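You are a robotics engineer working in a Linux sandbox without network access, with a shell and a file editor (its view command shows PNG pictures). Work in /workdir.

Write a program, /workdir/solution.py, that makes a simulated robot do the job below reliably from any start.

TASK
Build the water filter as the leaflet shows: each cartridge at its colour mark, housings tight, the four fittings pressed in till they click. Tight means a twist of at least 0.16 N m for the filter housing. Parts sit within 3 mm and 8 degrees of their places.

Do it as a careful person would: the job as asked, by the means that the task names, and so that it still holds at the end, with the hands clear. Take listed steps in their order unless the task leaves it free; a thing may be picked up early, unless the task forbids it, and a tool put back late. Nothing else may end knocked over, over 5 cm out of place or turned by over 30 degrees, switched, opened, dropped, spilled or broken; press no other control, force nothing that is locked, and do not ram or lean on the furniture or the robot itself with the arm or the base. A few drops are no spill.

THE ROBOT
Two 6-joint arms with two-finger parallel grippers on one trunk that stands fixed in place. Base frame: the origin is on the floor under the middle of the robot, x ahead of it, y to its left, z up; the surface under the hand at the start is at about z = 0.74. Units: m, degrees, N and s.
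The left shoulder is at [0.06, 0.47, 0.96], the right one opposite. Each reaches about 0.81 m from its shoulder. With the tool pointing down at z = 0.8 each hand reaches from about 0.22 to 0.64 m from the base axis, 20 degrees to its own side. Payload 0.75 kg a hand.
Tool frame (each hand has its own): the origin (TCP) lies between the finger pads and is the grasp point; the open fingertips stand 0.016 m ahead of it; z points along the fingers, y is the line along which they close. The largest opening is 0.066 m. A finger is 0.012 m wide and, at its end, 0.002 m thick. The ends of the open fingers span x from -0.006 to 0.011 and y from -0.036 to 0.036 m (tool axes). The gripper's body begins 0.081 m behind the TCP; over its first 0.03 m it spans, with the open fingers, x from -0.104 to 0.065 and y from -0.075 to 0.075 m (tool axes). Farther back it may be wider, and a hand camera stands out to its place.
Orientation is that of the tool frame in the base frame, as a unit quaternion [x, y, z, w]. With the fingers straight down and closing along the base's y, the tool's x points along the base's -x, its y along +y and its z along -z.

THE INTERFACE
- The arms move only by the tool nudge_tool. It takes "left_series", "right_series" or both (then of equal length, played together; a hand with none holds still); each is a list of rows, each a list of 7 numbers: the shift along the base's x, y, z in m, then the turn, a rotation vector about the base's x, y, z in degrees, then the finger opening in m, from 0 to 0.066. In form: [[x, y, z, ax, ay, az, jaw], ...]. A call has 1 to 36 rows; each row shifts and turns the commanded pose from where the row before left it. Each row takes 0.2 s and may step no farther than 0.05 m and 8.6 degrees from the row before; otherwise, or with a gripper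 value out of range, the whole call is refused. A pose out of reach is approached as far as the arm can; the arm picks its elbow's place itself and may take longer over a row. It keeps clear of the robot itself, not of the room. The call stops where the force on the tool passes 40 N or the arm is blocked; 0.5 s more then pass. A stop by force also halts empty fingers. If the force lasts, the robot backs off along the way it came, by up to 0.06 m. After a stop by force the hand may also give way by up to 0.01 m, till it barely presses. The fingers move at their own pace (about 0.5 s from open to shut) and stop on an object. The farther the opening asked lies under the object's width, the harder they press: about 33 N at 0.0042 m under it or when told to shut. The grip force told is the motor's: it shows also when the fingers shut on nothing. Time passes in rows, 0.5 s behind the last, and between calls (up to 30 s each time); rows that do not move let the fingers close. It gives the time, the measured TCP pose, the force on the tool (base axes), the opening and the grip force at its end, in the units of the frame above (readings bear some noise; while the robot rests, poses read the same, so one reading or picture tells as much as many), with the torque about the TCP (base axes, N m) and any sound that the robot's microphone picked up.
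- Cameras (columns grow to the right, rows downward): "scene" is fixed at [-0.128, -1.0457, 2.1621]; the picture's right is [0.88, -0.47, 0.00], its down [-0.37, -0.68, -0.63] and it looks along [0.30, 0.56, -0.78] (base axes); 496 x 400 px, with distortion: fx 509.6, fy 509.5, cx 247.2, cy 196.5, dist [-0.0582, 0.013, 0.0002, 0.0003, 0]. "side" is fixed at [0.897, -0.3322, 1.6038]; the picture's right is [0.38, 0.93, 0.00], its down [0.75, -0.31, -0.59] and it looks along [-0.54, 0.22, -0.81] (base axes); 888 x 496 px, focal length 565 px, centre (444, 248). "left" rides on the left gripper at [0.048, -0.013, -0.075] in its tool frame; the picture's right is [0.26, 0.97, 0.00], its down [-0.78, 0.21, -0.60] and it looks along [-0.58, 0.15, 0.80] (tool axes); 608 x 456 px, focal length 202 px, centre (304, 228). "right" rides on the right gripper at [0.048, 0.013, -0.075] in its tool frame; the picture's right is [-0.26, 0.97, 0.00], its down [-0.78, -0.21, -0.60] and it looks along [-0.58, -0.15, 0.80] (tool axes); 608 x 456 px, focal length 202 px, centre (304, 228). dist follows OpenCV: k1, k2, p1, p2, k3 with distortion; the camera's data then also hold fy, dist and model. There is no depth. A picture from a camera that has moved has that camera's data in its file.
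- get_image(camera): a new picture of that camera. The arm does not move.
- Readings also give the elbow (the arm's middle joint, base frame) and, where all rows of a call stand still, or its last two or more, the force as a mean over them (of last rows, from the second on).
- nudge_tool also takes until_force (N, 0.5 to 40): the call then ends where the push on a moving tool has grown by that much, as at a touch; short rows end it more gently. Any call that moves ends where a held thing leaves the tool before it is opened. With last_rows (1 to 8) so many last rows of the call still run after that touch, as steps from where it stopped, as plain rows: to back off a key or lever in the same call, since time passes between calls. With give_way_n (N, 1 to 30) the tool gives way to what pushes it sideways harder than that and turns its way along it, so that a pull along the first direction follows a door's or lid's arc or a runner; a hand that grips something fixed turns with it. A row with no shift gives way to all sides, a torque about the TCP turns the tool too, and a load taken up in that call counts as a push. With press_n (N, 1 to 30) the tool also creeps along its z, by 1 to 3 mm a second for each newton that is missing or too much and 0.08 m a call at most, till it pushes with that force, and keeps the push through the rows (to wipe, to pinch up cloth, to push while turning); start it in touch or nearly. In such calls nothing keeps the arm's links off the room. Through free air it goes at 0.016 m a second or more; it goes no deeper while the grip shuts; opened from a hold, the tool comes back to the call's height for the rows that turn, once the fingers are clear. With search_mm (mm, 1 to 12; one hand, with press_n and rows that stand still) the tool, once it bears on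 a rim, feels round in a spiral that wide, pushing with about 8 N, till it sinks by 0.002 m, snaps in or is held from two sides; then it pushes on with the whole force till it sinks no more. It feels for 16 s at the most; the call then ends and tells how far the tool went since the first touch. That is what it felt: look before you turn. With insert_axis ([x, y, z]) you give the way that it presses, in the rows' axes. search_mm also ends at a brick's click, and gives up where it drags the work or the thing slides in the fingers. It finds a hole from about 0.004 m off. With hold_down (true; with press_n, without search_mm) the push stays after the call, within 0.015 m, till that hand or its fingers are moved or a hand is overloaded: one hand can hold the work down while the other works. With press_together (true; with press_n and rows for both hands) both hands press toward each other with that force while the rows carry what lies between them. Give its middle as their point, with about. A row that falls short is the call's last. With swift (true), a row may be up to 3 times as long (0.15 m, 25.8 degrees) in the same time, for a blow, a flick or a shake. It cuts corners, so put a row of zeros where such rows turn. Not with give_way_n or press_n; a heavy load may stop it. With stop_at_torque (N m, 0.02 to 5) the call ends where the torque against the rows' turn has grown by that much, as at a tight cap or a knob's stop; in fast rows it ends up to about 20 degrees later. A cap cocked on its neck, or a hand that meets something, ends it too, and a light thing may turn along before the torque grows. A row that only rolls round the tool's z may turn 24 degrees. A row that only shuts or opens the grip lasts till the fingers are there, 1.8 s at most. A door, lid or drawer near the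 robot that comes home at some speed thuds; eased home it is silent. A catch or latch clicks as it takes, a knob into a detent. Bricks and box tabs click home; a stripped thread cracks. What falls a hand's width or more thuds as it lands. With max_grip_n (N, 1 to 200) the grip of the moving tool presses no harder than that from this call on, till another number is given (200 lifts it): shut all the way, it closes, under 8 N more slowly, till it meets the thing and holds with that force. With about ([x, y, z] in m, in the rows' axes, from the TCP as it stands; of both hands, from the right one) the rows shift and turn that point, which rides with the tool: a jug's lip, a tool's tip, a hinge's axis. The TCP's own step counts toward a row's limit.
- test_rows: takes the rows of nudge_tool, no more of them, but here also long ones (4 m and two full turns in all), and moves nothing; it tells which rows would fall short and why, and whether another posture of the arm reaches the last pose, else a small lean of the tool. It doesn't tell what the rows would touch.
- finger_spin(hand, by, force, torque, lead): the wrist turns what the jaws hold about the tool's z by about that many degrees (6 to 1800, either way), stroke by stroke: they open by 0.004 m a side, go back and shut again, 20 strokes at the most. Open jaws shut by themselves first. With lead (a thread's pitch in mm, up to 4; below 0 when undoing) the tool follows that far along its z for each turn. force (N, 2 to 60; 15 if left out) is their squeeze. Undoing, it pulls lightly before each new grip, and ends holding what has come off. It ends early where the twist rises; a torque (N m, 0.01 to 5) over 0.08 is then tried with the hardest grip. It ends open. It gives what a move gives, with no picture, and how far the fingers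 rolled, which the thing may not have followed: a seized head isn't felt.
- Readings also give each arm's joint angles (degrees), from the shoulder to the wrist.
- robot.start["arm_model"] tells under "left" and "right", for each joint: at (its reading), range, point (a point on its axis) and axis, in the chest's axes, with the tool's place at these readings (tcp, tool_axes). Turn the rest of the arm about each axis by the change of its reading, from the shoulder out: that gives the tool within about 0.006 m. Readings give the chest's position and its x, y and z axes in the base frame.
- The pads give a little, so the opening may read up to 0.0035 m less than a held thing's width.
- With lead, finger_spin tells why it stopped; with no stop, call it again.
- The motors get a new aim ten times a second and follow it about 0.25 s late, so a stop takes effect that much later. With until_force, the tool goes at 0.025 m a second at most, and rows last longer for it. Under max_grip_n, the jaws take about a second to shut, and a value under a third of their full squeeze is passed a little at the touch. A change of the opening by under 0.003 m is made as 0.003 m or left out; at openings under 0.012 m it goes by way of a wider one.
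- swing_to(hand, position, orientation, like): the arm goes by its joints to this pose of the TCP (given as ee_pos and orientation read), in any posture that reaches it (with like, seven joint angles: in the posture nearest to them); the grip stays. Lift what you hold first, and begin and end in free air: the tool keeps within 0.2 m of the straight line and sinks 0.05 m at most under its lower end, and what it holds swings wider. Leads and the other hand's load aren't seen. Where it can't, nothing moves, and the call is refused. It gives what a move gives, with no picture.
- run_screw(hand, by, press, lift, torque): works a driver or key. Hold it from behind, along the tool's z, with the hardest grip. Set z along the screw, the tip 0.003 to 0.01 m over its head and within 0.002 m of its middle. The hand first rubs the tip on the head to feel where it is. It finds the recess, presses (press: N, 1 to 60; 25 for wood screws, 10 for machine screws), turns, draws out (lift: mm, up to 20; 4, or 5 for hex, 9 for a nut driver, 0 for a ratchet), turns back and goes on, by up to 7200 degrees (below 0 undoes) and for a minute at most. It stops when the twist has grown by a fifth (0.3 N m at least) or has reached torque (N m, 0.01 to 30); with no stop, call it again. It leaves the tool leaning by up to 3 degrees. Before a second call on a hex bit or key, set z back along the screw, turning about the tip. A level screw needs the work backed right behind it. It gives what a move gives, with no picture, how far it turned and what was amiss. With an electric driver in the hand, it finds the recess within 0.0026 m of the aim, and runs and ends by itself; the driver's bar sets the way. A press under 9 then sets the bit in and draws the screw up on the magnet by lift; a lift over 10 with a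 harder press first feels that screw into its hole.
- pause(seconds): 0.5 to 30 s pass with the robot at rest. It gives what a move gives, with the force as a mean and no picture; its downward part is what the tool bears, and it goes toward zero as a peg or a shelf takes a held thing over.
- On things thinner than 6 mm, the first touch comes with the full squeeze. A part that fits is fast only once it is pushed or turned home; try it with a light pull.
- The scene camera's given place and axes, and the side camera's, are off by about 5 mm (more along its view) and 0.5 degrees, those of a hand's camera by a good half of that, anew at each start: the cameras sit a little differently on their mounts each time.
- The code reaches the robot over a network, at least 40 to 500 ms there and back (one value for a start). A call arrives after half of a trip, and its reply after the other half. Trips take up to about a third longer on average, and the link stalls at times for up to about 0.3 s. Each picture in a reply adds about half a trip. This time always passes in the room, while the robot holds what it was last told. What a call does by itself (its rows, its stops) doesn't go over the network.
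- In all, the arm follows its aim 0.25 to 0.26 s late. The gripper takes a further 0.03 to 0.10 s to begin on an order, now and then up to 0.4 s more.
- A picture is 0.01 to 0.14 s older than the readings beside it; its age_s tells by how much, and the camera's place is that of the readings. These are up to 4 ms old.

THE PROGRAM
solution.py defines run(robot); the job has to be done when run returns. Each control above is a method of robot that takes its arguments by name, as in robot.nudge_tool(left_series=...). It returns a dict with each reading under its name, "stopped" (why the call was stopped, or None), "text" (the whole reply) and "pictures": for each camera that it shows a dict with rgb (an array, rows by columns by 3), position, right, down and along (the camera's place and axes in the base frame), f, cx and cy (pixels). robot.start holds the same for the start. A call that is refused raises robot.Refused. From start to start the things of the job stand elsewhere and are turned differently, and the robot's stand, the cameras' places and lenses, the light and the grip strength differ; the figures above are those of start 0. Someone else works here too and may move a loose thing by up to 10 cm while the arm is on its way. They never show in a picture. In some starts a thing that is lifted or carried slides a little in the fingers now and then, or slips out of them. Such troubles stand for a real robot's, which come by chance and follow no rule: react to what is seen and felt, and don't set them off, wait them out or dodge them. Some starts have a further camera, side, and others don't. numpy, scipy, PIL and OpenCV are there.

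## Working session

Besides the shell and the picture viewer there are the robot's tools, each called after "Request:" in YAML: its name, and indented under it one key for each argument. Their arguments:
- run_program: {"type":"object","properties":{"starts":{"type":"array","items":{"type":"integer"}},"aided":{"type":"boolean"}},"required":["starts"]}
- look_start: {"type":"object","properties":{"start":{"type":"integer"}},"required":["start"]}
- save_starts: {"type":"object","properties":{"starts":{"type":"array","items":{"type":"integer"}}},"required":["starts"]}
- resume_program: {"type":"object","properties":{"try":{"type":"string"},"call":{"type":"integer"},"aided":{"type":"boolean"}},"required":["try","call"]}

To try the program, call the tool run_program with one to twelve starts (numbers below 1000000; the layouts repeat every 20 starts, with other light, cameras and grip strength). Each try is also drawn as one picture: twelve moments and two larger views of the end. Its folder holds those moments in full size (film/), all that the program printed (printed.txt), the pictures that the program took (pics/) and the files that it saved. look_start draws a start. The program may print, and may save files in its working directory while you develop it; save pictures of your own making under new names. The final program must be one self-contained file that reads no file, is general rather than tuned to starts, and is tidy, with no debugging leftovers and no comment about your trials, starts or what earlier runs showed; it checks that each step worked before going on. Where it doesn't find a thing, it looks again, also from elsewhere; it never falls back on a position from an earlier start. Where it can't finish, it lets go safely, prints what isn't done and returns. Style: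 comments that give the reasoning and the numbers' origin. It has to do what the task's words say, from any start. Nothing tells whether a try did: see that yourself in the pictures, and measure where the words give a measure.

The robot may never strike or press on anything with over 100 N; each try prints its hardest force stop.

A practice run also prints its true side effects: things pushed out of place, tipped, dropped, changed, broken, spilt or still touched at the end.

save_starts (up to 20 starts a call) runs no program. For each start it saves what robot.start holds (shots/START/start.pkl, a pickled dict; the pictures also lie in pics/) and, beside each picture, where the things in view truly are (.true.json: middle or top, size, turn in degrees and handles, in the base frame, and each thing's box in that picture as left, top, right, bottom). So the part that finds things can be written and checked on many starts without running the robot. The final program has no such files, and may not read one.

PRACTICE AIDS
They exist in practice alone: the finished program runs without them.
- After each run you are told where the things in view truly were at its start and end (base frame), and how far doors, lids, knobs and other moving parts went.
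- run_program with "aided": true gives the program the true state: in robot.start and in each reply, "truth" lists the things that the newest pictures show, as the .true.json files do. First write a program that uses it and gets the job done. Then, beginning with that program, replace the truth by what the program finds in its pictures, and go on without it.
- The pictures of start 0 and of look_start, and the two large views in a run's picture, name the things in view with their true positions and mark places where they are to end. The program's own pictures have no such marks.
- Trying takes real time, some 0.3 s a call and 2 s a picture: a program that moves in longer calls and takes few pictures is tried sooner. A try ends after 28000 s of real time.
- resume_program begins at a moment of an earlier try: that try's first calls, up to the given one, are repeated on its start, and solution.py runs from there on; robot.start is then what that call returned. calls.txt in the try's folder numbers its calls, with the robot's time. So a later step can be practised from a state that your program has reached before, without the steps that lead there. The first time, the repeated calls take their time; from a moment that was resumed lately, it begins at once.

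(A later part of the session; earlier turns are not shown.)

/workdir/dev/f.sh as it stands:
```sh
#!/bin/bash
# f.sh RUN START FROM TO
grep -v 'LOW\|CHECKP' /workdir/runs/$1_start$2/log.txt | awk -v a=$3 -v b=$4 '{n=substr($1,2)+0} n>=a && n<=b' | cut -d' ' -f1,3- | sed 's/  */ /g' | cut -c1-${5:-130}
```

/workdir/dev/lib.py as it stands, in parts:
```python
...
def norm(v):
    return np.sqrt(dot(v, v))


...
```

```bash
cd /workdir && python3 - <<'E'
import re,glob
for k in (40,45,49,51,58,59,41,46,47,55,56):
    on=False;o=''
    for l in open(f'runs/031_start{k}/log.txt'):
        l=re.sub(r' +',' ',l)
        if 'STEP' in l:
            if o: print(o)
            on='STEP sea' in l; o=f'{k} {l.split()[0]} {l.split()[3]}' if on else ''
        elif on:
            t=re.search(r'\] t(\d+)/(\d+)',l)
            if ' hold ' in l: o+=' '+' '.join(l.split()[3:6:2])
            elif ' push ' in l: o+=' |%s/%s z%s tip%s'%(t[1],t[2],re.search(r'T-B\[\S+ \S+ (\S+)\]',l)[1],l.split()[-1])
            elif 'TAMP' in l: o+=' TAMP %s t%s'%(l.split()[3],t[1])
            elif 'check' in l: o+=' chk %s t%s'%(l.split()[3],t[1])
    if o: print(o)
E
```

```text
40 #40 sea0 w3.3 30 |17/18 z1.3 tip10.6 |15/18 z1.6 tip5.3 |3/0 z0.5 tip2.5 TAMP q0.29 t0 chk q0.55 t0
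40 #148 sea1 w3.3 30 |16/18 z1.2 tip11.8 |15/18 z1.4 tip5.6 |2/0 z0.4 tip1.8 chk q0.38 t0
40 #255 sea2 w3.3 30 |17/18 z0.6 tip13.2 |16/18 z1.4 tip7.4 |3/0 z1.3 tip2.4 TAMP q0.09 t0
45 #40 sea1 w3.5 30 |19/18 z1.8 tip13.8 |17/18 z2.5 tip9.2 |1/0 z1.3 tip3.4 chk q0.82 t0
45 #139 sea2 w3.4 30 |18/18 z0.2 tip11.9 |16/18 z1.8 tip5.3 |2/0 z0.4 tip2.6 chk q0.35 t0
49 #40 sea2 w2.8 46 |22/18 z-3.7 tip13.2 |18/18 z-2.2 tip11.7 |6/0 z-3.3 tip6.4 TAMP q0.76 t13 chk q0.68 t0
49 #257 sea0 w3.1 45 |19/18 z0.6 tip16.2 |17/18 z1.7 tip9.1 |3/0 z0.5 tip3.1 chk q0.39 t0
49 #276 sea1 w3.4 45 |19/18 z1.4 tip16.3 |14/18 z3.5 tip8.2 |4/0 z0.8 tip2.7 chk q0.39 t0
51 #45 sea0 w3.2 46 |17/18 z1.3 tip16.2 |15/18 z1.6 tip9.8 |2/0 z0.5 tip2.1 chk q0.34 t0
58 #40 sea1 w3.6 46 |19/18 z0.3 tip12.9 |14/18 z2.3 tip6.9 |2/0 z-0.6 tip3.4 chk q0.63 t0
58 #57 sea0 w3.3 46 |16/18 z1.6 tip13.5 |14/18 z2.4 tip4.6 |3/0 z-0.7 tip2.7 chk q0.40 t0
58 #73 sea2 w3.3 45 |17/18 z1.5 tip13.1 |16/18 z1.1 tip8.4 |1/0 z-0.1 tip2.6 chk q0.45 t0
59 #40 sea0 w3.6 46 |19/18 z0.8 tip12.4 |15/18 z2.2 tip8.0 |3/0 z0.3 tip2.8 chk q0.44 t0
59 #56 sea1 w3.2 45 w3.2 45 |17/18 z1.2 tip12.3 |16/18 z0.8 tip8.8 |6/1 z-2.2 tip2.6 chk q0.54 t0
59 #73 sea2 w3.6 45 |18/18 z1.4 tip14.4 |17/18 z1.3 tip8.3 |3/0 z0.7 tip3.0 chk q0.30 t0
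41 #154 sea0 w2.7 30 |19/18 z0.1 tip13.1 |17/18 z0.2 tip7.1 |6/0 z-0.4 tip2.7 TAMP q0.19 t0 chk q0.46 t0
41 #174 sea1 w3.4 15 |20/18 z0.5 tip10.6 |18/18 z-0.2 tip8.2 |2/0 z-0.7 tip2.6 TAMP q0.21 t0 chk q0.48 t0
41 #194 sea2 w3.4 30 |19/18 z-0.0 tip11.3 |17/18 z0.6 tip5.8 |5/0 z0.4 tip2.8 TAMP q0.80 t17 TAMP q0.87 t16
41 #224 sea2 w6.1 41 |13/18 z1.3 tip15.9 |3/18 z4.7 tip8.3 |10/0 z3.1 tip4.2
41 #251 sea2 w4.4 35 w4.4 35 |14/18 z2.7 tip13.3 |5/18 z5.1 tip5.8 |12/0 z5.4 tip-4.8
41 #275 sea2 w3.8 25 w3.8 25 |2/1 z0.2 tip-51.1 w3.6 31 |16/18 z-2.4 tip14.2 |13/18 z0.5 tip7.4 |15/0 z-3.9 tip2.5 TAMP q0.72 t15
41 #315 sea2 w3.2 45 |18/18 z0.1 tip14.5 |17/18 z0.8 tip7.0 |4/0 z-1.8 tip3.3 chk q0.52 t0
46 #134 sea0 w3.6 46 |18/18 z1.3 tip11.5 |18/18 z1.5 tip9.3 |2/0 z1.3 tip3.4 chk q0.54 t0
46 #153 sea1 w3.6 30 |19/18 z0.5 tip13.4 |19/18 z1.1 tip5.8 |4/0 z-0.4 tip3.5 TAMP q0.41 t0 TAMP q0.16 t0 chk q0.47 t0
46 #182 sea2 w3.9 45 |18/18 z0.9 tip14.2 |17/18 z2.0 tip10.1 |4/0 z-0.7 tip3.6 chk q0.54 t0
47 #187 sea0 w3.0 30 |19/18 z-0.7 tip13.3 |18/18 z-0.1 tip8.7 |8/0 z-2.7 tip3.3 TAMP q0.41 t0 chk q0.53 t0
47 #210 sea1 w3.3 15 |19/18 z0.3 tip14.8 |18/18 z0.6 tip9.5 |5/0 z-2.5 tip2.8 TAMP q0.27 t0 chk q0.30 t0
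47 #230 sea2 w3.3 30 |18/18 z-0.1 tip10.8 |17/18 z1.0 tip6.8 |7/0 z-1.3 tip3.0 chk q0.41 t0
55 #203 sea0 w3.5 31 |18/18 z0.8 tip14.2 |16/18 z1.7 tip7.3 |2/0 z1.3 tip2.9 chk q0.69 t0
55 #223 sea1 w3.5 30 |19/18 z-0.3 tip13.5 |17/18 z0.4 tip9.7 |5/0 z-0.6 tip2.8 chk q0.57 t0
55 #239 sea2 w3.5 45 |18/18 z0.7 tip13.0 |17/18 z0.4 tip6.3 |5/0 z-1.1 tip3.9 chk q0.40 t0
56 #354 sea0 w3.6 30 |20/18 z-0.6 tip12.1 |18/18 z0.2 tip6.2 |4/0 z-1.7 tip3.0 TAMP q0.26 t0 chk q0.50 t0
56 #374 sea1 w3.4 30 |19/17 z0.1 tip15.5 |18/18 z0.6 tip10.1 |1/0 z0.6 tip3.0 TAMP q0.76 t12 chk q0.31 t0
56 #397 sea2
```

```bash
cd /workdir && grep -n 'STEP' runs/031_start56/log.txt | cut -c1-70; dev/f.sh 031 56 75 200 
```

```text
4:#44 t124 STEP elb12 [4.7 -287.8 9.9] tilt 87 wall 409
32:#77 t202 STEP met13 [311.1 -271.1 6.9] tilt 180 wall 586
84:#169 t382 STEP met13 [23.9 -143.6 14.8] tilt 86 wall 1126
146:#287 t568 STEP met13 [129.3 -14.8 51.0] tilt 0 wall 1757
163:#313 t621 STEP spo14 [190.5 -338.9 70.8] tilt 4 wall 1861
180:#336 t664 STEP han15 [73.3 -12.2 10.2] tilt 0 wall 1951
202:#354 t695 STEP sea0 [-0.1 88.1 14.3] tilt 0 wall 2032
219:#374 t741 STEP sea1 [0.3 -1.6 14.0] tilt 0 wall 2153
236:#397 t787 STEP sea2 [-0.0 -87.9 14.0] tilt 0 wall 2290
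#75 push 5 err [-0.4 0.1 1.2 -0.2 -0.0 0.4] T-B[-0.0 -0.5 -0.3] t1/0 y-90/-180 Fz8.4 
#76 sent l {'may_stop': True} {'heard': 'snap'}
#76 push 12 err [0.2 0.1 0.1 0.1 0.2 0.0] T-B[-0.5 -0.6 0.8] t0/0 y-90/-180 Fz16.0 
#77 let go
#77 DONE elb12 in 78
#77 STEP met13 [311.1 -271.1 6.9] tilt 180 wall 586
#77 route meter 29.1 right row 1294 [([65, -348, 36], 180), ([-7, -369, 14], 86), ([129, -16, 33], 0)] 
#81 confirm True 0.38 moved [0.5 -0.3 0.2] T-B[0.9 -0.1 -0.1] t180/180 y-171/159
#86 hold w6.7 lean 30 T-B[0.4 -0.5 -0.1] t180/180 y-170/159
#88 hold w6.7 lean 30 T-B[-0.8 -0.8 -10.8] t180/177 y-170/159
#88 inhand 0.35/0.54 at [313.2 -271.2 60.8] moved [1.8 0.9 11.6] T-B[-0.8 -0.8 -10.8] t180/177 y-170/159 w6.7
#88 route meter 25.4 right row 1294 [([65, -348, 36], 180), ([-7, -369, 14], 86), ([130, -16, 33], 0)] 
#90 inhand 0.50/0.50 at [64.1 -349.7 64.8] moved [-0.1 0.3 -0.3] T-B[0.3 1.1 -11.7] t178/180 y81/50 w6.7
#91 push 1 err [0.3 -1.1 11.3 -0.3 -0.4 -0.2] T-B[-0.3 1.0 -11.4] t179/179 y83/50 Fz21.4 
#92 let go
#92 route meter 21.7 right row 1199 [([-7, -369, 14], 86), ([130, -16, 33], 0)] 
#94 confirm True 0.42 moved [0.4 0.2 1.2] T-B[0.7 -0.3 -1.2] t180/180 y83/50
#96 hold w6.3 lean 45 T-B[0.3 -0.0 -1.2] t180/180 y84/50
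#98 inhand 0.26/0.00 at [66.5 -348.8 64.1] moved [-0.1 0.1 -0.0] T-B[-0.0 0.4 -1.1] t179/180 y84/50 w6.3
#98 route meter 17.9 right row 1066 [([-7, -369, 14], 86), ([130, -16, 33], 0)] 
#100 inhand 0.00/0.00 at [-9.2 -367.7 40.3] moved [0.0 0.0 0.0] T-B[0.4 -0.7 -1.5] t85/86 y-52/102 w6.5
#101 push 1 err [-0.1 -1.1 1.6 -0.2 -0.0 -0.3] T-B[0.4 -0.6 -1.4] t85/86 y-52/101 Fz9.3 
#102 let go
#102 route meter 9.5 right row 744 [([130, -16, 33], 0)] 
#104 confirm True 0.51 moved [2.4 -0.2 -2.0] T-B[-0.1 -1.6 3.2] t90/88 y-64/110
#110 hold w30.2 lean 19 T-B[-0.1 -1.7 3.2] t90/88 y-63/110
#112 inhand 0.41/0.47 at [-2.5 -370.0 41.7] moved [0.3 -0.6 0.7] T-B[-0.1 -1.5 2.8] t90/88 y-63/111 w30.2
#112 route meter 6.1 right row 0 
#114 inhand 0.35/0.44 at [127.5 -14.2 57.4] moved [-0.6 0.1 -0.6] T-B[-3.3 -0.1 -0.5] t1/1 y-35/0 w30.2
#114 route meter 10.9 right row 260 [([130, -16, 33], 0)] 
#116 inhand 0.37/0.46 at [129.2 -17.2 56.8] moved [0.8 0.0 0.5] T-B[-3.4 -2.1 -0.9] t1/1 y2/37 w30.2
#120 push 1.5 err [2.0 1.3 6.3 0.6 -0.8 -0.4] T-B[-3.6 -1.8 -1.2] t1/1 y2/37 Fz6.9 
#122 inhand 0.42/0.43 at [129.9 -17.4 48.8] moved [-0.0 0.2 -0.2] T-B[-3.6 -2.1 -0.8] t2/0 y2/37 w30.2
#126 push 1.5 err [1.5 1.7 7.5 0.8 -0.6 -0.1] T-B[-3.1 -2.6 -0.3] t1/1 y3/38 Fz7.8 
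#128 push 1.5 err [1.6 1.1 7.6 0.4 -0.8 -0.0] T-B[-3.3 -1.8 -0.4] t1/1 y3/38 Fz8.6 
#130 push 1.5 err [0.3 0.9 7.5 0.7 -0.8 0.1] T-B[-3.8 -2.0 -0.4] t1/1 y3/38 Fz9.1 
#134 push 1.5 err [1.0 2.0 7.5 0.5 -0.7 0.1] T-B[-3.1 -2.7 -0.3] t1/1 y3/38 Fz8.3 
#136 inhand 0.40/0.43 at [130.3 -17.6 48.7] moved [-0.0 -0.1 0.0] T-B[-3.9 -1.8 -0.7] t2/0 y3/38 w30.2
#139 push 1.5 err [0.9 2.5 7.4 0.6 -0.5 0.3] T-B[-3.4 -2.0 -0.2] t1/1 y3/38 Fz8.5 
#144 push 1.5 err [1.5 1.6 7.4 0.5 -0.6 -0.1] T-B[-3.0 -1.9 -0.2] t1/1 y3/38 Fz8.6 
#148 push 1.5 err [0.2 2.2 7.7 0.7 -0.5 0.2] T-B[-3.2 -1.8 -0.5] t1/1 y3/38 Fz7.9 
#150 push 1.5 err [2.8 1.3 6.0 0.6 -0.5 0.0] T-B[-2.9 -2.5 -0.8] t2/1 y3/38 Fz6.2 
#152 inhand 0.39/0.45 at [128.3 -17.5 49.1] moved [0.2 0.3 0.3] T-B[-3.9 -2.9 -1.2] t2/0 y3/37 w30.2
#156 push 1.5 err [1.6 1.3 7.8 0.5 -0.4 -0.2] T-B[-3.6 -2.8 -0.6] t2/1 y3/37 Fz6.7 
#158 push 1.5 err [2.4 1.9 7.8 0.7 -0.9 -0.1] T-B[-3.8 -2.2 -0.6] t1/1 y3/37 Fz8.1 
#162 push 1.5 err [0.7 2.1 7.8 0.4 -0.7 -0.0] T-B[-3.7 -2.2 -0.6] t1/1 y3/37 Fz8.0 
#163 TROUBLE the meter does not go in
#163 recover
#167 inhand 0.46/0.53 at [8.6 -135.3 46.7] moved [0.2 0.1 0.6] T-B[0.0 1.4 2.1] t88/86 y-111/-97 w30.2
#168 push 1 err [-2.1 -3.4 -2.0 -0.5 0.6 0.0] T-B[-0.2 1.6 3.0] t88/86 y-111/-99 Fz2.2 
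#169 let go
#169 STEP met13 [23.9 -143.6 14.8] tilt 86 wall 1126
#169 route meter 2.3 right row 769 
#171 confirm True 0.46 moved [0.4 5.2 -1.9] T-B[1.1 0.9 3.1] t90/92 y-114/-121
#177 hold w30.2 lean 32 T-B[0.6 -0.0 3.1] t90/92 y-114/-121
#179 inhand 0.43/0.45 at [6.2 -133.3 42.1] moved [-0.9 -0.1 0.9] T-B[0.7 0.0 2.0] t90/93 y-113/-124 w30.2
#179 route meter 0.9 right row 194 
#181 inhand 0.40/0.40 at [126.8 -17.9 55.9] moved [0.2 -0.0 -0.4] T-B[-3.6 -0.4 0.0] t3/1 y-60/0 w30.2
#186 push 1.5 err [2.6 -0.1 5.1 0.6 -0.5 -0.4] T-B[-3.3 -0.6 0.1] t4/1 y-61/-0 Fz4.7 
#188 inhand 0.37/0.28 at [129.1 -16.7 47.6] moved [-0.0 0.2 -0.1] T-B[-3.6 -0.6 0.4] t4/0 y-60/0 w30.2
#192 push 1.5 err [0.4 0.6 6.7 0.1 -0.5 -0.2] T-B[-3.9 -0.9 0.6] t4/1 y-61/-0 Fz7.0 
#195 push 1.5 err [0.4 1.4 6.7 0.0 -0.4 0.2] T-B[-2.9 -0.7 0.6] t4/0 y-60/0 Fz6.5 
#197 push 1.5 err [3.0 -0.5 2.5 -0.0 -0.2 -0.4] T-B[-3.2 -1.0 0.8] t4/0 y-61/-0 Fz3.3 
#198 inhand 0.24/0.31 at [131.7 -15.5 43.1] moved [0.0 -0.0 -0.0] T-B[-3.2 -1.0 0.9] t4/0 y-61/-0 w30.2
#200 push 1.5 err [0.8 1.1 6.7 -0.1 -0.5 0.1] T-B[-3.3 -1.2 0.6] t6/1 y-61/0 Fz10.1 
```

```bash
cd /workdir && dev/f.sh 031 57 0 260 170 | awk 'NR<75'
```

```text
#45 hunted elbow q1.12 [254.6 -310.2 4.4] T-B[-0.2 -0.2 -0.4] t99/99 y18/37
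#45 stock ora1.40 plu1.25 plu0.93 plu0.78 hou1.00 hou0.95 hou0.87 bla1.16 sea1.13 sea1.06 sea0.91 whi1.25 han1.15 elb1.12 met0.98 spo0.73 ['whi', 'bla', 'ora']
#45 STEP elb12 [254.6 -310.2 4.4] tilt 99 wall 301
#45 TROUBLE no room to grasp the elbow
#45 make room for elbow
#45 TROUBLE no room to bring the elbow to its place
#45 recover
#47 STEP elb12 [254.6 -310.2 4.4] tilt 99 wall 304
#47 TROUBLE no room to grasp the elbow
#47 make room for elbow
#47 TROUBLE no room to bring the elbow to its place
#47 recover
#49 STEP elb12 [254.6 -310.2 4.4] tilt 99 wall 307
#49 TROUBLE no room to grasp the elbow
#49 make room for elbow
#49 TROUBLE no room to bring the elbow to its place
#49 recover
#51 STEP elb12 [254.6 -310.2 4.4] tilt 99 wall 309
#51 TROUBLE no room to grasp the elbow
#51 make room for elbow
#51 TROUBLE no room to bring the elbow to its place
#51 recover
#53 STEP elb12 [254.6 -310.2 4.4] tilt 99 wall 312
#53 TROUBLE no room to grasp the elbow
#53 make room for elbow
#53 TROUBLE no room to bring the elbow to its place
#53 FAILED elb12 no room to bring the elbow to its place
#53 recover
#55 STEP met13 [257.7 -267.1 7.1] tilt 0 wall 314
#55 TROUBLE no room to grasp the meter
#55 make room for meter
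#59 hunted spout q0.86 [189.9 -338.9 70.8] T-B[0.5 -1.5 0.2] t4/4 y-90/-90
#59 route spout 1.9 right row 157 
#61 confirm True 0.43 moved [0.0 0.0 0.0] T-B[0.5 -1.5 0.2] t4/4 y-90/-90
#64 hold w8.8 lean 44 T-B[0.6 -1.2 0.3] t4/4 y-90/-90
#66 inhand 0.14/0.24 at [190.8 -303.0 27.0] moved [0.0 -0.0 0.0] T-B[-9.2 0.6 -12.5] t11/4 y-107/-90 w8.8
#66 route spout 0.8 right row 157 
#68 inhand 0.19/0.25 at [203.2 -130.6 59.6] moved [-0.0 -0.0 -0.1] T-B[-5.5 -7.4 -12.6] t9/0 y-55/-38 w8.6
#73 push 1.5 err [4.3 3.0 18.7 1.6 -1.7 -0.1] T-B[-4.1 -6.1 -12.8] t13/2 y-55/-39 Fz10.1 
#75 inhand 0.15/0.28 at [208.3 -128.7 59.0] moved [0.0 -0.0 -0.0] T-B[-4.5 -6.2 -13.1] t12/2 y-55/-38 w8.8
#79 push 1.5 err [4.9 2.7 18.6 1.7 -1.8 -0.1] T-B[-4.3 -5.9 -12.7] t13/2 y-55/-39 Fz9.7 
#84 push 1.5 err [3.7 3.4 18.2 1.6 -1.5 0.0] T-B[-4.4 -6.5 -12.3] t12/2 y-55/-38 Fz10.6 
#89 push 1.5 err [4.7 2.9 18.1 1.5 -1.8 -0.1] T-B[-4.0 -6.2 -12.3] t14/2 y-55/-39 Fz10.0 
#94 push 1.5 err [4.5 2.5 18.5 1.6 -1.7 0.0] T-B[-4.4 -6.5 -12.6] t11/2 y-55/-38 Fz11.4 
#96 inhand 0.15/0.30 at [206.4 -130.2 58.5] moved [-0.0 -0.0 -0.0] T-B[-5.2 -6.6 -12.5] t10/1 y-55/-39 w8.8
#100 push 1.5 err [3.5 3.4 17.7 1.6 -1.5 -0.1] T-B[-4.3 -6.6 -12.8] t13/2 y-55/-39 Fz9.7 
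#105 push 1.5 err [5.2 1.3 17.8 1.4 -1.9 -0.2] T-B[-3.9 -6.3 -12.1] t13/2 y-55/-39 Fz11.0 
#110 push 1.5 err [3.7 3.2 17.9 1.5 -1.4 0.0] T-B[-5.2 -6.5 -12.0] t10/2 y-54/-38 Fz10.8 
#115 push 1.5 err [3.4 2.6 17.3 1.1 -1.8 0.2] T-B[-3.9 -5.6 -11.6] t13/2 y-54/-38 Fz9.8 
#117 inhand 0.20/0.27 at [204.4 -131.4 58.1] moved [0.0 -0.0 -0.0] T-B[-5.0 -6.9 -11.1] t7/1 y-54/-39 w8.4
#121 push 1.5 err [5.2 1.5 17.6 1.4 -1.7 -0.1] T-B[-4.4 -5.7 -10.8] t10/2 y-54/-39 Fz10.9 
#126 push 1.5 err [3.6 3.4 16.8 1.3 -1.7 0.0] T-B[-4.0 -6.4 -11.1] t11/2 y-53/-38 Fz11.2 
#131 push 1.5 err [5.0 1.0 16.4 1.0 -1.5 -0.1] T-B[-4.2 -5.8 -10.6] t13/2 y-53/-39 Fz11.0 
#132 TROUBLE the spout does not go in
#132 recover
#139 push 1.5 err [3.5 2.4 16.3 1.1 -1.5 0.1] T-B[-6.1 -6.6 -9.5] t8/2 y-53/-41 Fz10.5 
#141 inhand 0.24/0.26 at [206.9 -129.7 56.4] moved [-0.0 -0.0 -0.0] T-B[-6.3 -6.3 -9.5] t7/1 y-52/-41 w6.6
#145 push 1.5 err [3.8 2.1 16.0 1.3 -1.1 -0.2] T-B[-6.1 -6.2 -9.0] t8/2 y-52/-42 Fz10.1 
#150 push 1.5 err [0.0 -0.7 1.2 0.2 0.3 -0.2] T-B[-5.8 -6.5 -9.0] t11/0 y-52/-42 Fz5.3 
#151 inhand 0.20/0.29 at [202.8 -134.2 41.2] moved [0.0 0.0 0.0] T-B[-5.8 -6.5 -9.0] t11/0 y-52/-42 w6.6
#152 push 1 err [2.1 0.5 8.1 0.3 -0.7 -0.3] T-B[-4.5 -5.7 -9.2] t15/1 y-52/-42 Fz6.7 
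#153 let go
#153 STEP met13 [257.7 -267.1 7.1] tilt 0 wall 988
#153 route meter 10.5 right row 807 [([10, -196, 0], 0)] 
#155 confirm True 0.51 moved [-0.1 -1.2 -0.1] T-B[0.8 0.9 0.1] t0/1 y84/177
#157 hold w30.4 lean 44 T-B[1.3 1.2 1.1] t0/1 y84/177
#159 inhand 0.34/0.40 at [256.5 -267.8 15.5] moved [0.4 0.1 1.1] T-B[1.9 2.3 -0.6] t3/0 y83/177 w30.1
#159 route meter 8.6 right row 231 [([10, -196, 0], 0)] 
#161 inhand 0.48/0.53 at [10.5 -194.2 31.9] moved [1.0 -1.1 0.6] T-B[0.8 -0.9 -1.9] t3/3 y-8/86 w30.4
#165 push 1.5 err [-0.5 0.2 -0.3 -0.1 0.2 0.2] T-B[1.0 -0.1 -1.7] t0/0 y-8/86 Fz1.8 
#166 inhand 0.44/0.34 at [8.8 -194.7 8.9] moved [-0.2 0.6 0.2] T-B[1.2 -0.7 -2.0] t0/1 y-8/86 w30.1
#167 push 1 err [-1.0 1.2 1.7 0.0 0.1 0.1] T-B[0.4 -1.2 -1.8] t1/0 y-8/86 Fz3.8 
#168 let go
#168 route meter 2.7 left row 233 
```

View /workdir/runs/031_start57/film.png

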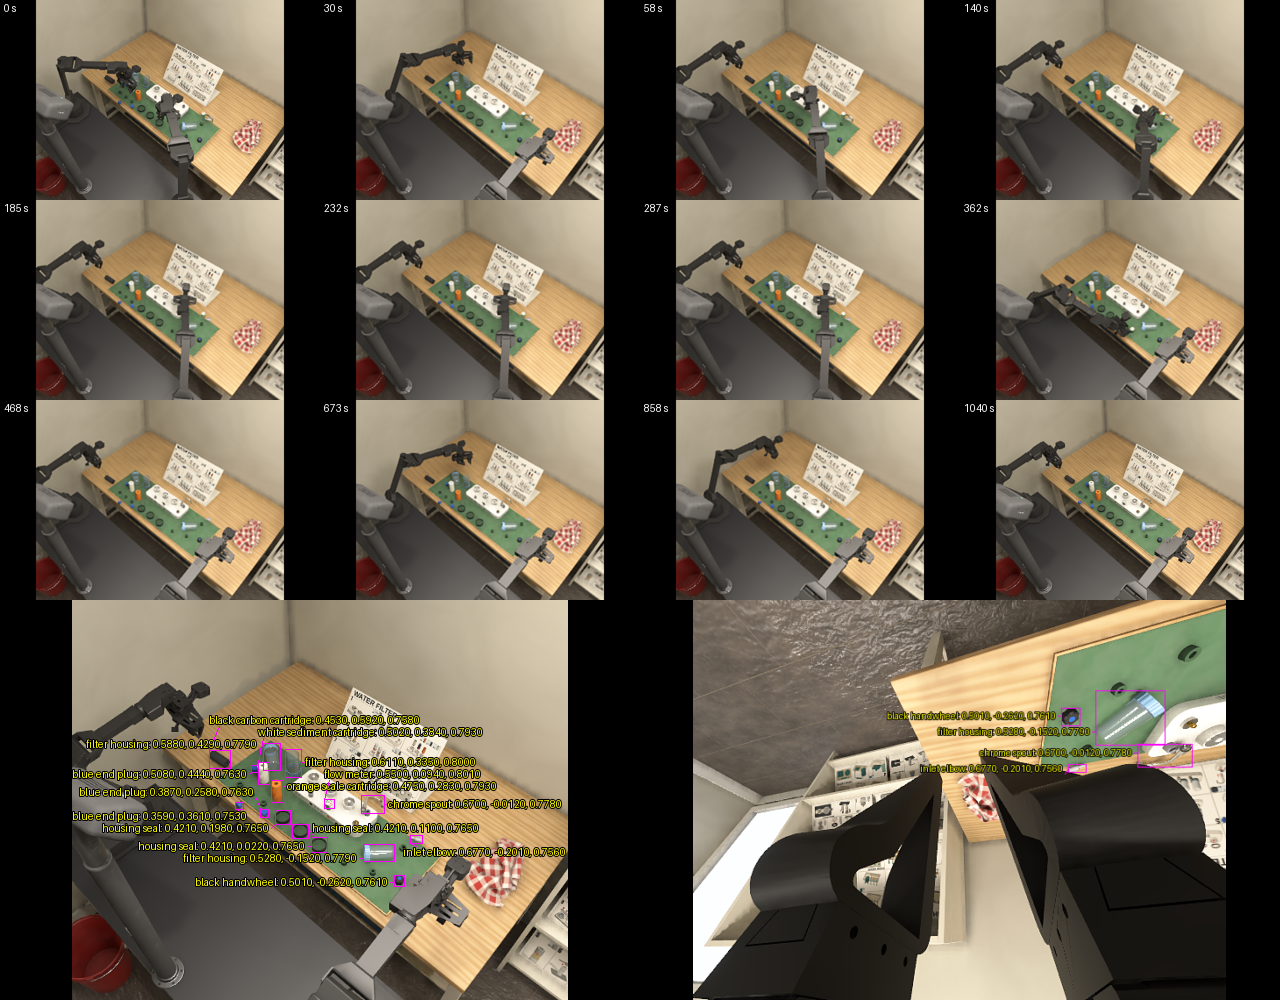

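```bash
cd /workdir && cat dev/pk.py dev/raw.py; python3 dev/raw.py 031_start57 60 70 spout | cut -c1-220; python3 dev/pk.py 031s57:61:spout 031s57:66:spout 031s57:68:spout 031s57:75:spout
```

```text
"""pk.py RUN:call[:kind] ... : crops round the held part (or the nearest of that kind), believed outline in red."""
from hx import *
ims=[]
for a in sys.argv[1:]:
    run,n,*k=a.split(':'); run=run.replace('s','_start'); v,W,p=shot(vfile(run,int(n)))
    if k and k[0]=='all': im=cv2.resize(v.rgb[...,::-1],(320,320),interpolation=cv2.INTER_AREA)
    else:
        if k: p=min((p for p in W.parts if p.kind.name.startswith(k[0])),key=lambda p:norm(p.middle-place(v.tool)))
        im=crop(v,p.middle,p.shape.radius*1.25+8,parts=[(p.shape,p.pose)])
    cv2.putText(im,a,(3,14),0,.5,(0,255,255)); ims.append(im)
sheet(ims)
import sys;sys.path.insert(0,'/workdir/dev')
from hx import *
run,a,b,pat=sys.argv[1],int(sys.argv[2]),int(sys.argv[3]),sys.argv[4]
R=recs(run); ts=true_stand(R[0][2])
for n,kw,r,k in R:
    if a<=k<=b:
        h='left' if ('left_series' in kw or kw.get('hand')=='left' or kw.get('camera')=='left') else 'right'
        T=[(o['name'][:8],f1(carry(ts,np.array(o['centre'])*1000)),o['tilt'],o['yaw'],o['foot_top_z']) for o in things(r) if re.search(pat,o['name'])] if 'truth' in r else ''
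        print(k,n[:5],h[0],len(kw.get(h+'_series',[])),f1(carry(ts,np.array(r[h+'_ee_pos'])*1000)) if h+'_ee_pos' in r else '',r.get(h+'_contact_force'),r.get(h+'_grip_width'),r.get('heard',''),T)
60 nudge r 36 [137.1 -307.7 107.8] [-0.2, 0.8, 0.5] 0.0242  [('chrome s', '[190.0 -340.0 71.0]', 4, -90.0, [0.746, 0.898])]
61 get_i r 0  None None  [('chrome s', '[190.0 -340.0 71.0]', 4, -90.0, [0.746, 0.898])]
62 nudge r 11 [188.8 -318.0 56.6] [-4.6, -3.1, 2.1] 0.0242  [('chrome s', '[190.0 -340.0 71.0]', 4, -90.0, [0.746, 0.898])]
63 nudge r 4 [190.0 -317.1 57.6] [-1.6, -1.3, -0.4] 0.0242  [('chrome s', '[190.0 -340.0 71.0]', 4, -90.0, [0.746, 0.898])]
64 nudge r 3 [190.0 -318.0 58.4] [-2.9, -2.7, -0.1] 0.0088  [('chrome s', '[190.0 -340.0 71.0]', 4, -90.0, [0.746, 0.898])]
65 nudge r 7 [190.6 -316.4 85.2] [2.8, 2.4, -2.7] 0.0088  [('chrome s', '[181.0 -337.0 85.0]', 11, -107.0, [0.759, 0.914])]
66 get_i r 0  None None  [('chrome s', '[181.0 -337.0 85.0]', 11, -107.0, [0.759, 0.914])]
67 nudge r 20 [205.5 -136.6 122.3] [-7.1, -6.2, -0.2] 0.0086  [('chrome s', '[220.0 -156.0 120.0]', 9, -55.0, [0.797, 0.946])]
68 get_i r 0  None None  [('chrome s', '[220.0 -156.0 120.0]', 9, -55.0, [0.797, 0.946])]
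69 nudge r 6 [207.9 -135.8 121.9] [0.7, 0.3, 5.9] 0.0086  [('chrome s', '[223.0 -154.0 120.0]', 11, -55.0, [0.796, 0.946])]
70 nudge r 6 [207.7 -136.3 121.7] [-0.8, -1.1, 4.5] 0.0086  [('chrome s', '[222.0 -155.0 120.0]', 10, -55.0, [0.796, 0.946])]
```

View /tmp/p.png

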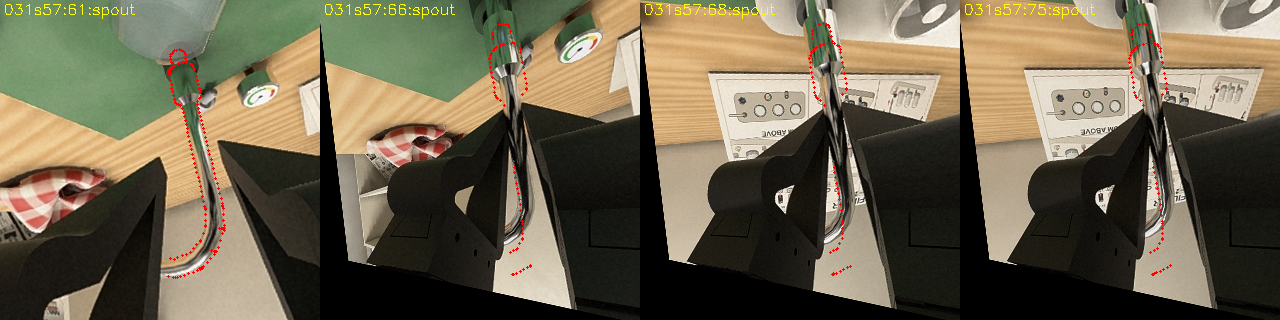

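```bash
cd /workdir && python3 - <<'E'
import re,glob,numpy as np
for f in sorted(glob.glob('runs/02[89]_*/log.txt')+glob.glob('runs/03[01]_*/log.txt')):
    n=0;ev=[];tag='';last=None
    for l in open(f):
        l=re.sub(r' +',' ',l)
        if 'STEP' in l: tag=l.split()[3]
        if 'slipped' in l: ev.append(f'{l.split()[0]} {tag} OUT')
        m=re.search(r'T-B\[(.*?)\] t(\d+)/(\d+)',l)
        if ' hold ' in l and m: last=np.array(m[1].split(),float); n+=1
        elif ' inhand ' in l and m and last is not None:
            tb=np.array(m[1].split(),float); mv=np.array(re.search(r'moved \[(.*?)\]',l)[1].split(),float)
            d=np.linalg.norm(tb+mv)-np.linalg.norm(last)
            if d>3.5 and np.linalg.norm(last)<4: ev.append(f'{l.split()[0]} {tag} {(tb+mv).round().astype(int).tolist()} t{m[2]}/{m[3]} left {np.linalg.norm(tb):.0f}')
            elif np.linalg.norm(tb)>4 and np.linalg.norm(last)<4: ev.append(f'{l.split()[0]} {tag} WRONG {tb.round().astype(int).tolist()}')
            last=tb
    if ev: print(f[5:16],n,'; '.join(ev)[:330])
    else: print(f[5:16],n,end=' | ')
E
```

```text
028_start0/ 0 | 028_start14 0 | 028_start7/ 0 | 029_start0/ 4 | 029_start1/ 8 #135 bla3 [0, -1, -9] t1/1 left 1
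029_start11 4 | 029_start12 5 #48 sea0 WRONG [2, 4, 1]
029_start14 10 #64 sea1 [2, -3, 2] t6/5 left 0
029_start15 5 #102 met13 OUT; #145 met13 OUT
029_start16 1 | 029_start2/ 8 #48 sea0 [-1, 2, -6] t6/1 left 6
029_start3/ 6 | 029_start5/ 5 | 029_start6/ 1 | 029_start9/ 3 | 030_start20 5 | 030_start21 8 #112 sea1 OUT; #123 sea1 OUT; #137 sea1 OUT; #201 spo14 OUT; #205 spo14 WRONG [-2, -3, -2]
030_start22 8 #171 spo14 WRONG [-6, 2, -1]
030_start25 5 | 030_start26 6 #49 elb12 WRONG [-3, -2, -1]; #82 elb12 [7, -3, -4] t18/0 left 8; #246 met13 OUT
030_start27 11 #88 elb12 WRONG [2, -1, 3]
030_start29 8 | 030_start31 7 | 030_start32 9 | 030_start35 5 | 030_start36 15 | 030_start38 7 #81 sea1 [-4, -1, 8] t19/18 left 2
031_start40 9 | 031_start41 16 #258 sea2 [-1, -2, 9] t4/5 left 2; #283 sea2 WRONG [-4, 0, 0]
031_start45 8 | 031_start46 9 | 031_start47 10 | 031_start49 7 #75 ora5 OUT
031_start51 5 #114 hou9 [0, 0, -24] t2/1 left 24
031_start55 11 | 031_start56 12 #116 met13 WRONG [-3, -2, -1]; #265 met13 WRONG [-4, -1, 1]; #283 met13 WRONG [-1, -4, 0]
031_start57 3 #66 met13 [-9, 1, -12] t11/4 left 16
031_start58 6 | 031_start59 8 | 
```

```bash
cd /workdir && dev/f.sh 031 51 100 215 | grep -v 'push 1.5' | head -40; dev/f.sh 031 49 66 100; python3 dev/raw.py 031_start51 108 117 'housing$' | cut -c1-130; python3 dev/pk.py 031s51:112 031s51:114 031s51:116 031s51:122
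```

```text
#102 inhand 0.49/0.48 at [188.5 27.4 111.6] moved [-0.1 -0.4 0.2] T-B[-1.0 -0.8 0.4] t1/0 w24.4
#103 push 1 err [0.7 0.5 3.3 0.0 -0.5 0.2] T-B[-1.4 -0.6 0.7] t1/1 Fz2.5 
#104 let go
#105 check q0.52 [1.0 0.0 -0.0 -0.0 0.0 1.1] T-B[-0.7 -0.1 0.0] t0/0 slip [-0.1 -0.1 0.0]
#105 DONE plu6 in 41
#105 STEP hou9 [190.4 325.1 48.8] tilt 0 wall 741
#105 route housin 2.8 left row 95 
#108 confirm True 0.54 moved [-0.4 -1.0 -0.2] T-B[0.5 0.4 0.3] t0/1 y-90/-117
#112 hold w51.3 lean 59 T-B[-0.2 0.4 0.3] t0/1 y-90/-117
#114 inhand 0.24/0.28 at [188.3 325.1 26.0] moved [-0.1 0.0 -0.1] T-B[-0.1 0.2 -24.0] t2/1 y-90/-117 w51.3
#114 route housin 1.0 left row 68 
#117 inhand 0.29/0.28 at [190.0 29.2 138.7] moved [0.1 0.4 -0.4] T-B[0.1 -1.1 -23.7] t2/1 y-62/0 w51.3
#124 inhand 0.23/0.21 at [192.2 23.9 70.9] moved [-0.0 0.0 0.0] T-B[-2.3 2.9 -21.9] t0/1 y-61/0 w50.2
#145 inhand 0.19/0.21 at [193.0 23.3 69.9] moved [0.0 0.0 0.0] T-B[-2.7 3.6 -20.9] t0/1 y-61/-0 w49.6
#166 inhand 0.15/0.24 at [190.2 23.9 70.2] moved [0.0 0.0 -0.0] T-B[-2.5 5.3 -20.2] t1/2 y-60/0 w49.3
#181 TROUBLE the housing does not go in
#181 recover
#184 inhand 0.25/0.23 at [53.7 316.9 25.4] moved [-0.7 1.9 0.3] T-B[-2.2 4.4 -19.3] t1/4 y-60/105 w49.0
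#185 push 1 err [4.6 -6.1 19.8 -2.2 -1.8 -0.7] T-B[-5.3 7.6 -16.9] t6/3 y-60/105 Fz22.9 
#186 let go
#187 STEP hou9 [56.9 311.4 49.0] tilt 0 wall 1553
#187 route housin 2.3 left row 47 
#189 confirm True 0.51 moved [-4.4 4.7 0.8] T-B[-0.0 0.5 -0.8] t0/1 y-59/110
#189 route housin 2.3 left row 47 
#191 confirm True 0.54 moved [-0.3 0.1 0.1] T-B[0.2 0.4 -0.8] t0/1 y-59/107
#193 hold w51.6 lean 44 T-B[0.2 0.4 -0.8] t0/1 y-59/107
#195 inhand 0.28/0.27 at [49.5 317.9 27.3] moved [0.1 0.3 -0.1] T-B[0.3 0.6 -0.3] t1/1 y-59/107 w51.6
#195 route housin 1.3 left row 47 
#197 inhand 0.33/0.34 at [186.6 29.3 138.0] moved [-0.5 -0.5 0.9] T-B[-1.0 1.4 -1.0] t0/0 y-136/1 w51.6
#204 inhand 0.34/0.34 at [182.9 33.9 49.9] moved [-0.0 0.9 -0.3] T-B[-1.1 0.9 -0.9] t0/1 y-137/0 w51.6
#205 let go
#205 stroke right lean 45 z 82 angle 45
#212 sweep 0+45 Tz 0.14 F [-6.1 -8.2 3.0] w51.6 T-B[-0.9 1.6 0.0] t0/0 y178/1 slip [-5.3 4.9 1.1]
#215 sweep 45+45 Tz 0.11 F [-6.5 -7.2 3.2] w51.3 T-B[-0.7 1.2 -1.0] t0/0 y133/1 slip [-5.5 5.3 1.1]
#66 check q0.68 [0.6 0.7 -0.0 0.0 0.0 -2.0] T-B[1.2 -0.4 0.6] t0/0 slip [-0.6 0.5 -0.0]
#66 DONE sea2 in 82
#66 STEP ora5 [106.3 234.0 42.2] tilt 0 wall 510
#66 route orange 2.3 left row 9 
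#69 confirm True 0.97 moved [0.0 0.8 -0.2] T-B[0.2 -1.3 0.1] t0/0
#72 hold w35.3 lean 45 T-B[0.3 -0.8 0.1] t0/0
#74 inhand 0.83/0.83 at [107.0 233.7 28.4] moved [0.0 -0.2 1.0] T-B[0.3 -1.8 -0.3] t0/1 w35.3
#74 route orange 0.9 left row 9 
#75 TROUBLE the orange cartridge slipped out of the fingers
#75 recover
#77 let go
#78 STEP ora5 [191.3 -63.5 124.8] tilt 2 wall 579
#83 hunted orange cartridge q1.13 [184.4 -16.1 50.4] T-B[0.0 -0.3 -0.4] t90/90
#83 route orange 5.3 left row 126 
#85 confirm True 0.88 moved [0.5 0.1 -0.0] T-B[-0.4 -0.4 -0.4] t90/91
#88 hold w36.4 lean 46 T-B[0.5 -0.9 0.5] t90/91
#90 inhand 0.72/0.72 at [142.2 -18.4 76.0] moved [0.3 0.0 0.4] T-B[0.3 -0.2 -0.3] t90/91 w36.4
#90 route orange 0.6 left row 33 
#92 inhand 0.70/0.70 at [189.2 -60.8 71.1] moved [-0.1 -0.4 -1.1] T-B[-0.8 -0.7 -0.1] t1/0 w36.4
#97 push 1.5 err [0.4 0.7 -1.6 0.0 0.0 0.0] T-B[-1.3 -0.4 -0.4] t0/0 Fz1.9 
#98 inhand 0.63/0.62 at [190.1 -59.1 49.5] moved [0.2 0.1 0.1] T-B[-1.5 -0.5 -0.5] t0/0 w36.4
#99 push 1 err [0.5 1.0 0.2 -0.1 0.2 -0.0] T-B[-0.3 -0.6 -0.2] t1/0 Fz5.0 
#100 let go
108 get_i l 0  None None  [('filter h', '[219.0 245.0 28.0]', 91, 31.0, [0.741, 0.816]), ('filter h', '[190.0 325.0 49.0]', 0, -90
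109 nudge l 10 [189.2 328.5 55.2] [-5.3, 0.2, 2.2] 0.0655  [('filter h', '[219.0 245.0 28.0]', 91, 31.0, [0.741, 0.816]), ('filter
110 nudge l 4 [189.4 328.6 55.3] [6.0, -0.3, -3.5] 0.0655  [('filter h', '[219.0 245.0 28.0]', 91, 31.0, [0.741, 0.816]), ('filter
111 nudge l 4 [188.9 327.9 55.9] [-3.7, 0.3, 0.2] 0.0655  [('filter h', '[219.0 245.0 28.0]', 91, 31.0, [0.741, 0.816]), ('filter 
112 nudge l 3 [189.6 328.0 56.7] [0.9, -0.1, -0.1] 0.0513  [('filter h', '[219.0 245.0 28.0]', 91, 31.0, [0.741, 0.816]), ('filter
113 nudge l 7 [187.6 328.1 83.1] [7.1, -0.1, -3.8] 0.0513  [('filter h', '[219.0 245.0 28.0]', 91, 31.0, [0.741, 0.816]), ('filter
114 get_i l 0  None None  [('filter h', '[219.0 245.0 28.0]', 91, 31.0, [0.741, 0.816]), ('filter h', '[188.0 325.0 51.0]', 2, -90
115 nudge l 36 [188.6 199.5 332.9] [-5.4, 1.8, -1.5] 0.0513  [('filter h', '[219.0 245.0 28.0]', 91, 31.0, [0.741, 0.816]), ('filt
116 nudge l 18 [187.4 31.6 195.9] [-4.6, 3.9, -0.2] 0.0513  [('filter h', '[219.0 245.0 28.0]', 91, 31.0, [0.741, 0.816]), ('filte
117 get_i l 0  None None  [('filter h', '[219.0 245.0 28.0]', 91, 31.0, [0.741, 0.816]), ('filter h', '[189.0 28.0 164.0]', 2, -62
```

View /tmp/p.png

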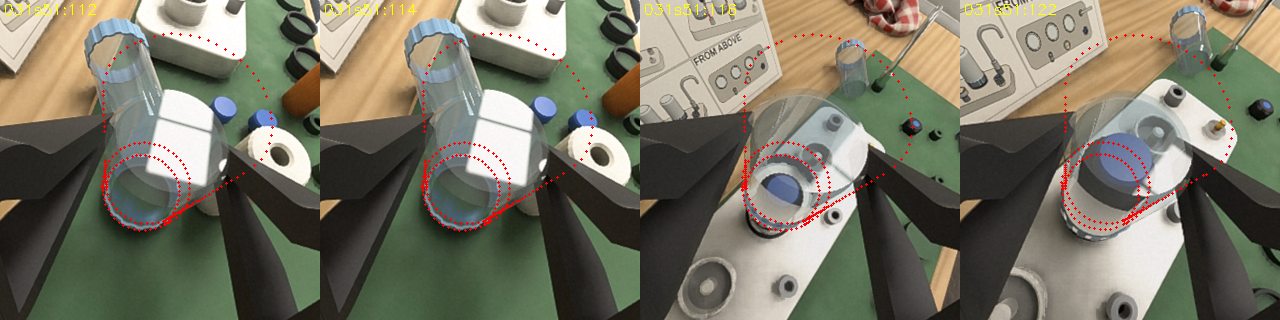

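```bash
cd /workdir && for k in 40 45 49 58 59 51; do echo "== $k"; grep -h 'stroke\|sweep\|DONE hou' runs/031_start$k/log.txt | sed 's/  */ /g' | awk '/stroke/{print; next} /DONE/{print; next} {split($4,a,"+"); if (a[1]>985) print}' | cut -d' ' -f1,2,4- | sed 's/T-B//; s/slip//' | cut -c1-112; done
```

```text
== 40
#114 t272 right lean 35 z 82 angle 135
#142 t397 1055+7 Tz 0.21 F [-3.1 -4.9 1.9] w51.8 [-0.1 -0.3 -9.0] t0/0 y-179/-0  [0.3 0.1 -0.0]
#143 t399 1062+7 Tz 0.29 F [-3.9 -6.2 2.1] w51.8 [-0.1 -0.3 -9.0] t0/0 y174/-0  [0.3 0.1 -0.0]
#144 t402 1069+7 Tz 0.33 F [-5.7 -8.2 4.2] w51.8 [-0.1 -0.3 -9.0] t0/0 y168/-0  [0.3 0.1 -0.0]
#145 t404 1075+6 Tz 0.38 F [-5.2 -7.8 2.0] w51.8 [-0.1 -0.3 -9.0] t0/0 y162/-0  [0.3 0.1 -0.0]
#148 t413 hou9 in 173
#218 t570 left lean 35 z 82 angle 120
#249 t698 1055+7 Tz 0.24 F [-6.1 4.1 1.4] w51.8 [0.4 -1.5 -9.0] t0/0 y179/0  [-0.4 1.2 0.4]
#250 t701 1062+7 Tz 0.3 F [-3.4 2.7 2.0] w51.8 [0.4 -1.5 -9.0] t0/0 y172/0  [-0.4 1.2 0.4]
#251 t703 1069+6 Tz 0.37 F [-5.6 3.8 2.6] w51.8 [0.4 -1.5 -9.0] t0/0 y165/0  [-0.4 1.2 0.4]
#252 t705 1075+5 Tz 0.44 F [-7.5 4.6 2.5] w51.8 [0.4 -1.5 -9.0] t0/0 y160/0  [-0.4 1.2 0.4]
#255 t714 hou10 in 181
== 45
#100 t248 left lean 0 z 80 angle 210
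#130 t357 1048+6 Tz 0.13 F [-6.1 5.8 3.3] w51.7 [-1.3 -1.0 -9.0] t0/0 y-23/1  [-2.7 1.5 1.3]
#131 t359 1054+7 Tz 0.07 F [1.7 -0.4 6.2] w51.7 [-1.3 -1.0 -9.0] t0/0 y-31/1  [-2.7 1.5 1.3]
#132 t362 1062+6 Tz 0.15 F [8.8 -6.7 0.2] w51.7 [-1.3 -1.0 -9.0] t0/0 y-37/1  [-2.7 1.5 1.3]
#133 t364 1068+7 Tz 0.24 F [2.1 -0.9 7.1] w51.7 [-1.3 -1.0 -9.0] t0/0 y-44/1  [-2.7 1.5 1.3]
#134 t367 1075+7 Tz 0.31 F [5.5 -4.6 0.6] w51.7 [-1.3 -1.0 -9.0] t0/0 y-51/1  [-2.7 1.5 1.3]
#135 t369 1082+7 Tz 0.37 F [0.1 -0.2 5.1] w51.7 [-1.3 -1.0 -9.0] t0/0 y-58/1  [-2.7 1.5 1.3]
#136 t372 1089+6 Tz 0.72 F [3.5 -3.4 7.6] w51.8 [-1.3 -1.0 -9.0] t0/0 y-61/1  [-2.7 1.5 1.3]
#139 t381 hou10 in 159
#233 t577 right lean 35 z 82 angle 135
#261 t705 1055+7 Tz 0.22 F [-4.8 -6.4 4.2] w52.4 [0.1 0.5 -9.0] t0/0 y-113/2  [-3.4 1.8 1.6]
#262 t708 1062+7 Tz 0.12 F [-1.1 -3.4 2.5] w52.1 [0.1 0.5 -9.0] t0/0 y-119/2  [-3.4 1.8 1.6]
== 49
#137 t334 left lean 45 z 82 angle 30
#245 t631 1013+30 Tz 0.11 F [-9.8 8.4 4.3] w51.2 [-0.1 -0.6 -9.0] t0/0 y-135/-0  [0.7 -1.5 -0.3]
#248 t638 1043+12 Tz 0.23 F [6.2 -6.8 -0.1] w51.5 [-0.1 0.5 -9.0] t0/0 y-147/-0  [0.8 -1.6 -0.4]
#249 t641 1055+7 Tz 0.24 F [1.6 -3.1 -3.3] w51.5 [-0.1 0.5 -9.0] t0/0 y-153/-0  [0.8 -1.6 -0.4]
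#250 t644 1062+7 Tz 0.36 F [-6.0 4.1 1.5] w51.5 [-0.1 0.5 -9.0] t0/0 y-158/-0  [0.8 -1.6 -0.4]
#251 t646 1069+4 Tz 0.33 F [-3.2 0.2 0.8] w51.2 [-0.1 0.5 -9.0] t0/0 y-161/-0  [0.8 -1.6 -0.4]
#254 t654 1073+7 Tz 0.37 F [10.6 -11.0 -3.1] w51.0 [-0.0 -0.7 -9.0] t0/0 y-164/-0  [0.7 -1.4 -0.4]
#257 t664 hou11 in 369
== 58
#138 t360 left lean 40 z 82 angle 90
#177 t514 986+68 Tz 0.09 F [-5.3 2.5 2.7] w51.6 [0.2 -0.9 -9.0] t0/0 y165/1  [0.3 2.4 1.1]
#178 t516 1055+7 Tz 0.24 F [-5.7 1.9 3.1] w51.6 [0.2 -0.9 -9.0] t0/0 y158/1  [0.3 2.4 1.1]
#179 t519 1062+7 Tz 0.31 F [-5.8 0.8 1.6] w51.6 [0.2 -0.9 -9.0] t0/0 y152/1  [0.3 2.4 1.1]
#180 t521 1068+7 Tz 0.35 F [-3.0 -0.7 0.9] w51.3 [0.2 -0.9 -9.0] t0/0 y147/1  [0.3 2.4 1.1]
#183 t531 1075+7 Tz 0.27 F [6.4 -6.1 -1.9] w51.6 [0.4 -1.1 -9.0] t0/0 y143/1  [0.1 2.6 1.1]
#184 t534 1082+7 Tz 0.54 F [7.0 -6.0 1.0] w51.6 [0.4 -1.1 -9.0] t0/0 y143/1  [0.1 2.6 1.1]
#185 t537 1088+7 Tz 0.52 F [8.9 -7.4 -0.6] w51.6 [0.4 -1.1 -9.0] t0/0 y143/1  [0.1 2.6 1.1]
#186 t540 1095+7 Tz 0.26 F [1.3 -2.2 -0.6] w51.6 [0.4 -1.1 -9.0] t0/0 y143/1  [0.1 2.6 1.1]
#187 t543 1102+7 Tz 0.72 F [1.0 -3.2 0.4] w51.3 [-0.6 -1.1 -8.0] t1/0 y143/1  [0.1 2.6 1.1]
#188 t546 1109+8 Tz 0.35 F [-0.3 -3.4 0.1] w49.8 [-3.6 -0.1 -6.0] t2/0 y143/1  [0.1 2.6 1.1]
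#189 t549 1117+7 Tz 0.43 F [-1.0 -2.7 -0.5] w49.2 [-4.6 1.9 -8.0] t1/0 y143/1  [0.1 2.6 1.1]
#192 t559 hou10 in 228
== 59
#156 t399 right lean 40 z 82 angle 90
#196 t556 1054+7 Tz 0.32 F [-3.3 -3.3 2.9] w51.5 [0.3 -0.2 -9.0] t0/0 y-50/-0  [1.1 1.1 -0.1]
#197 t558 1061+7 Tz 0.39 F [-6.7 -7.3 3.5] w51.5 [0.3 -0.2 -9.0] t0/0 y-57/-0  [1.1 1.1 -0.1]
#198 t560 1068+4 Tz 0.63 F [-4.0 -5.9 0.6] w51.5 [0.3 -0.2 -9.0] t0/0 y-59/-0  [1.1 1.1 -0.1]
#201 t570 hou11 in 206
== 51
#205 t502 right lean 45 z 82 angle 45
```

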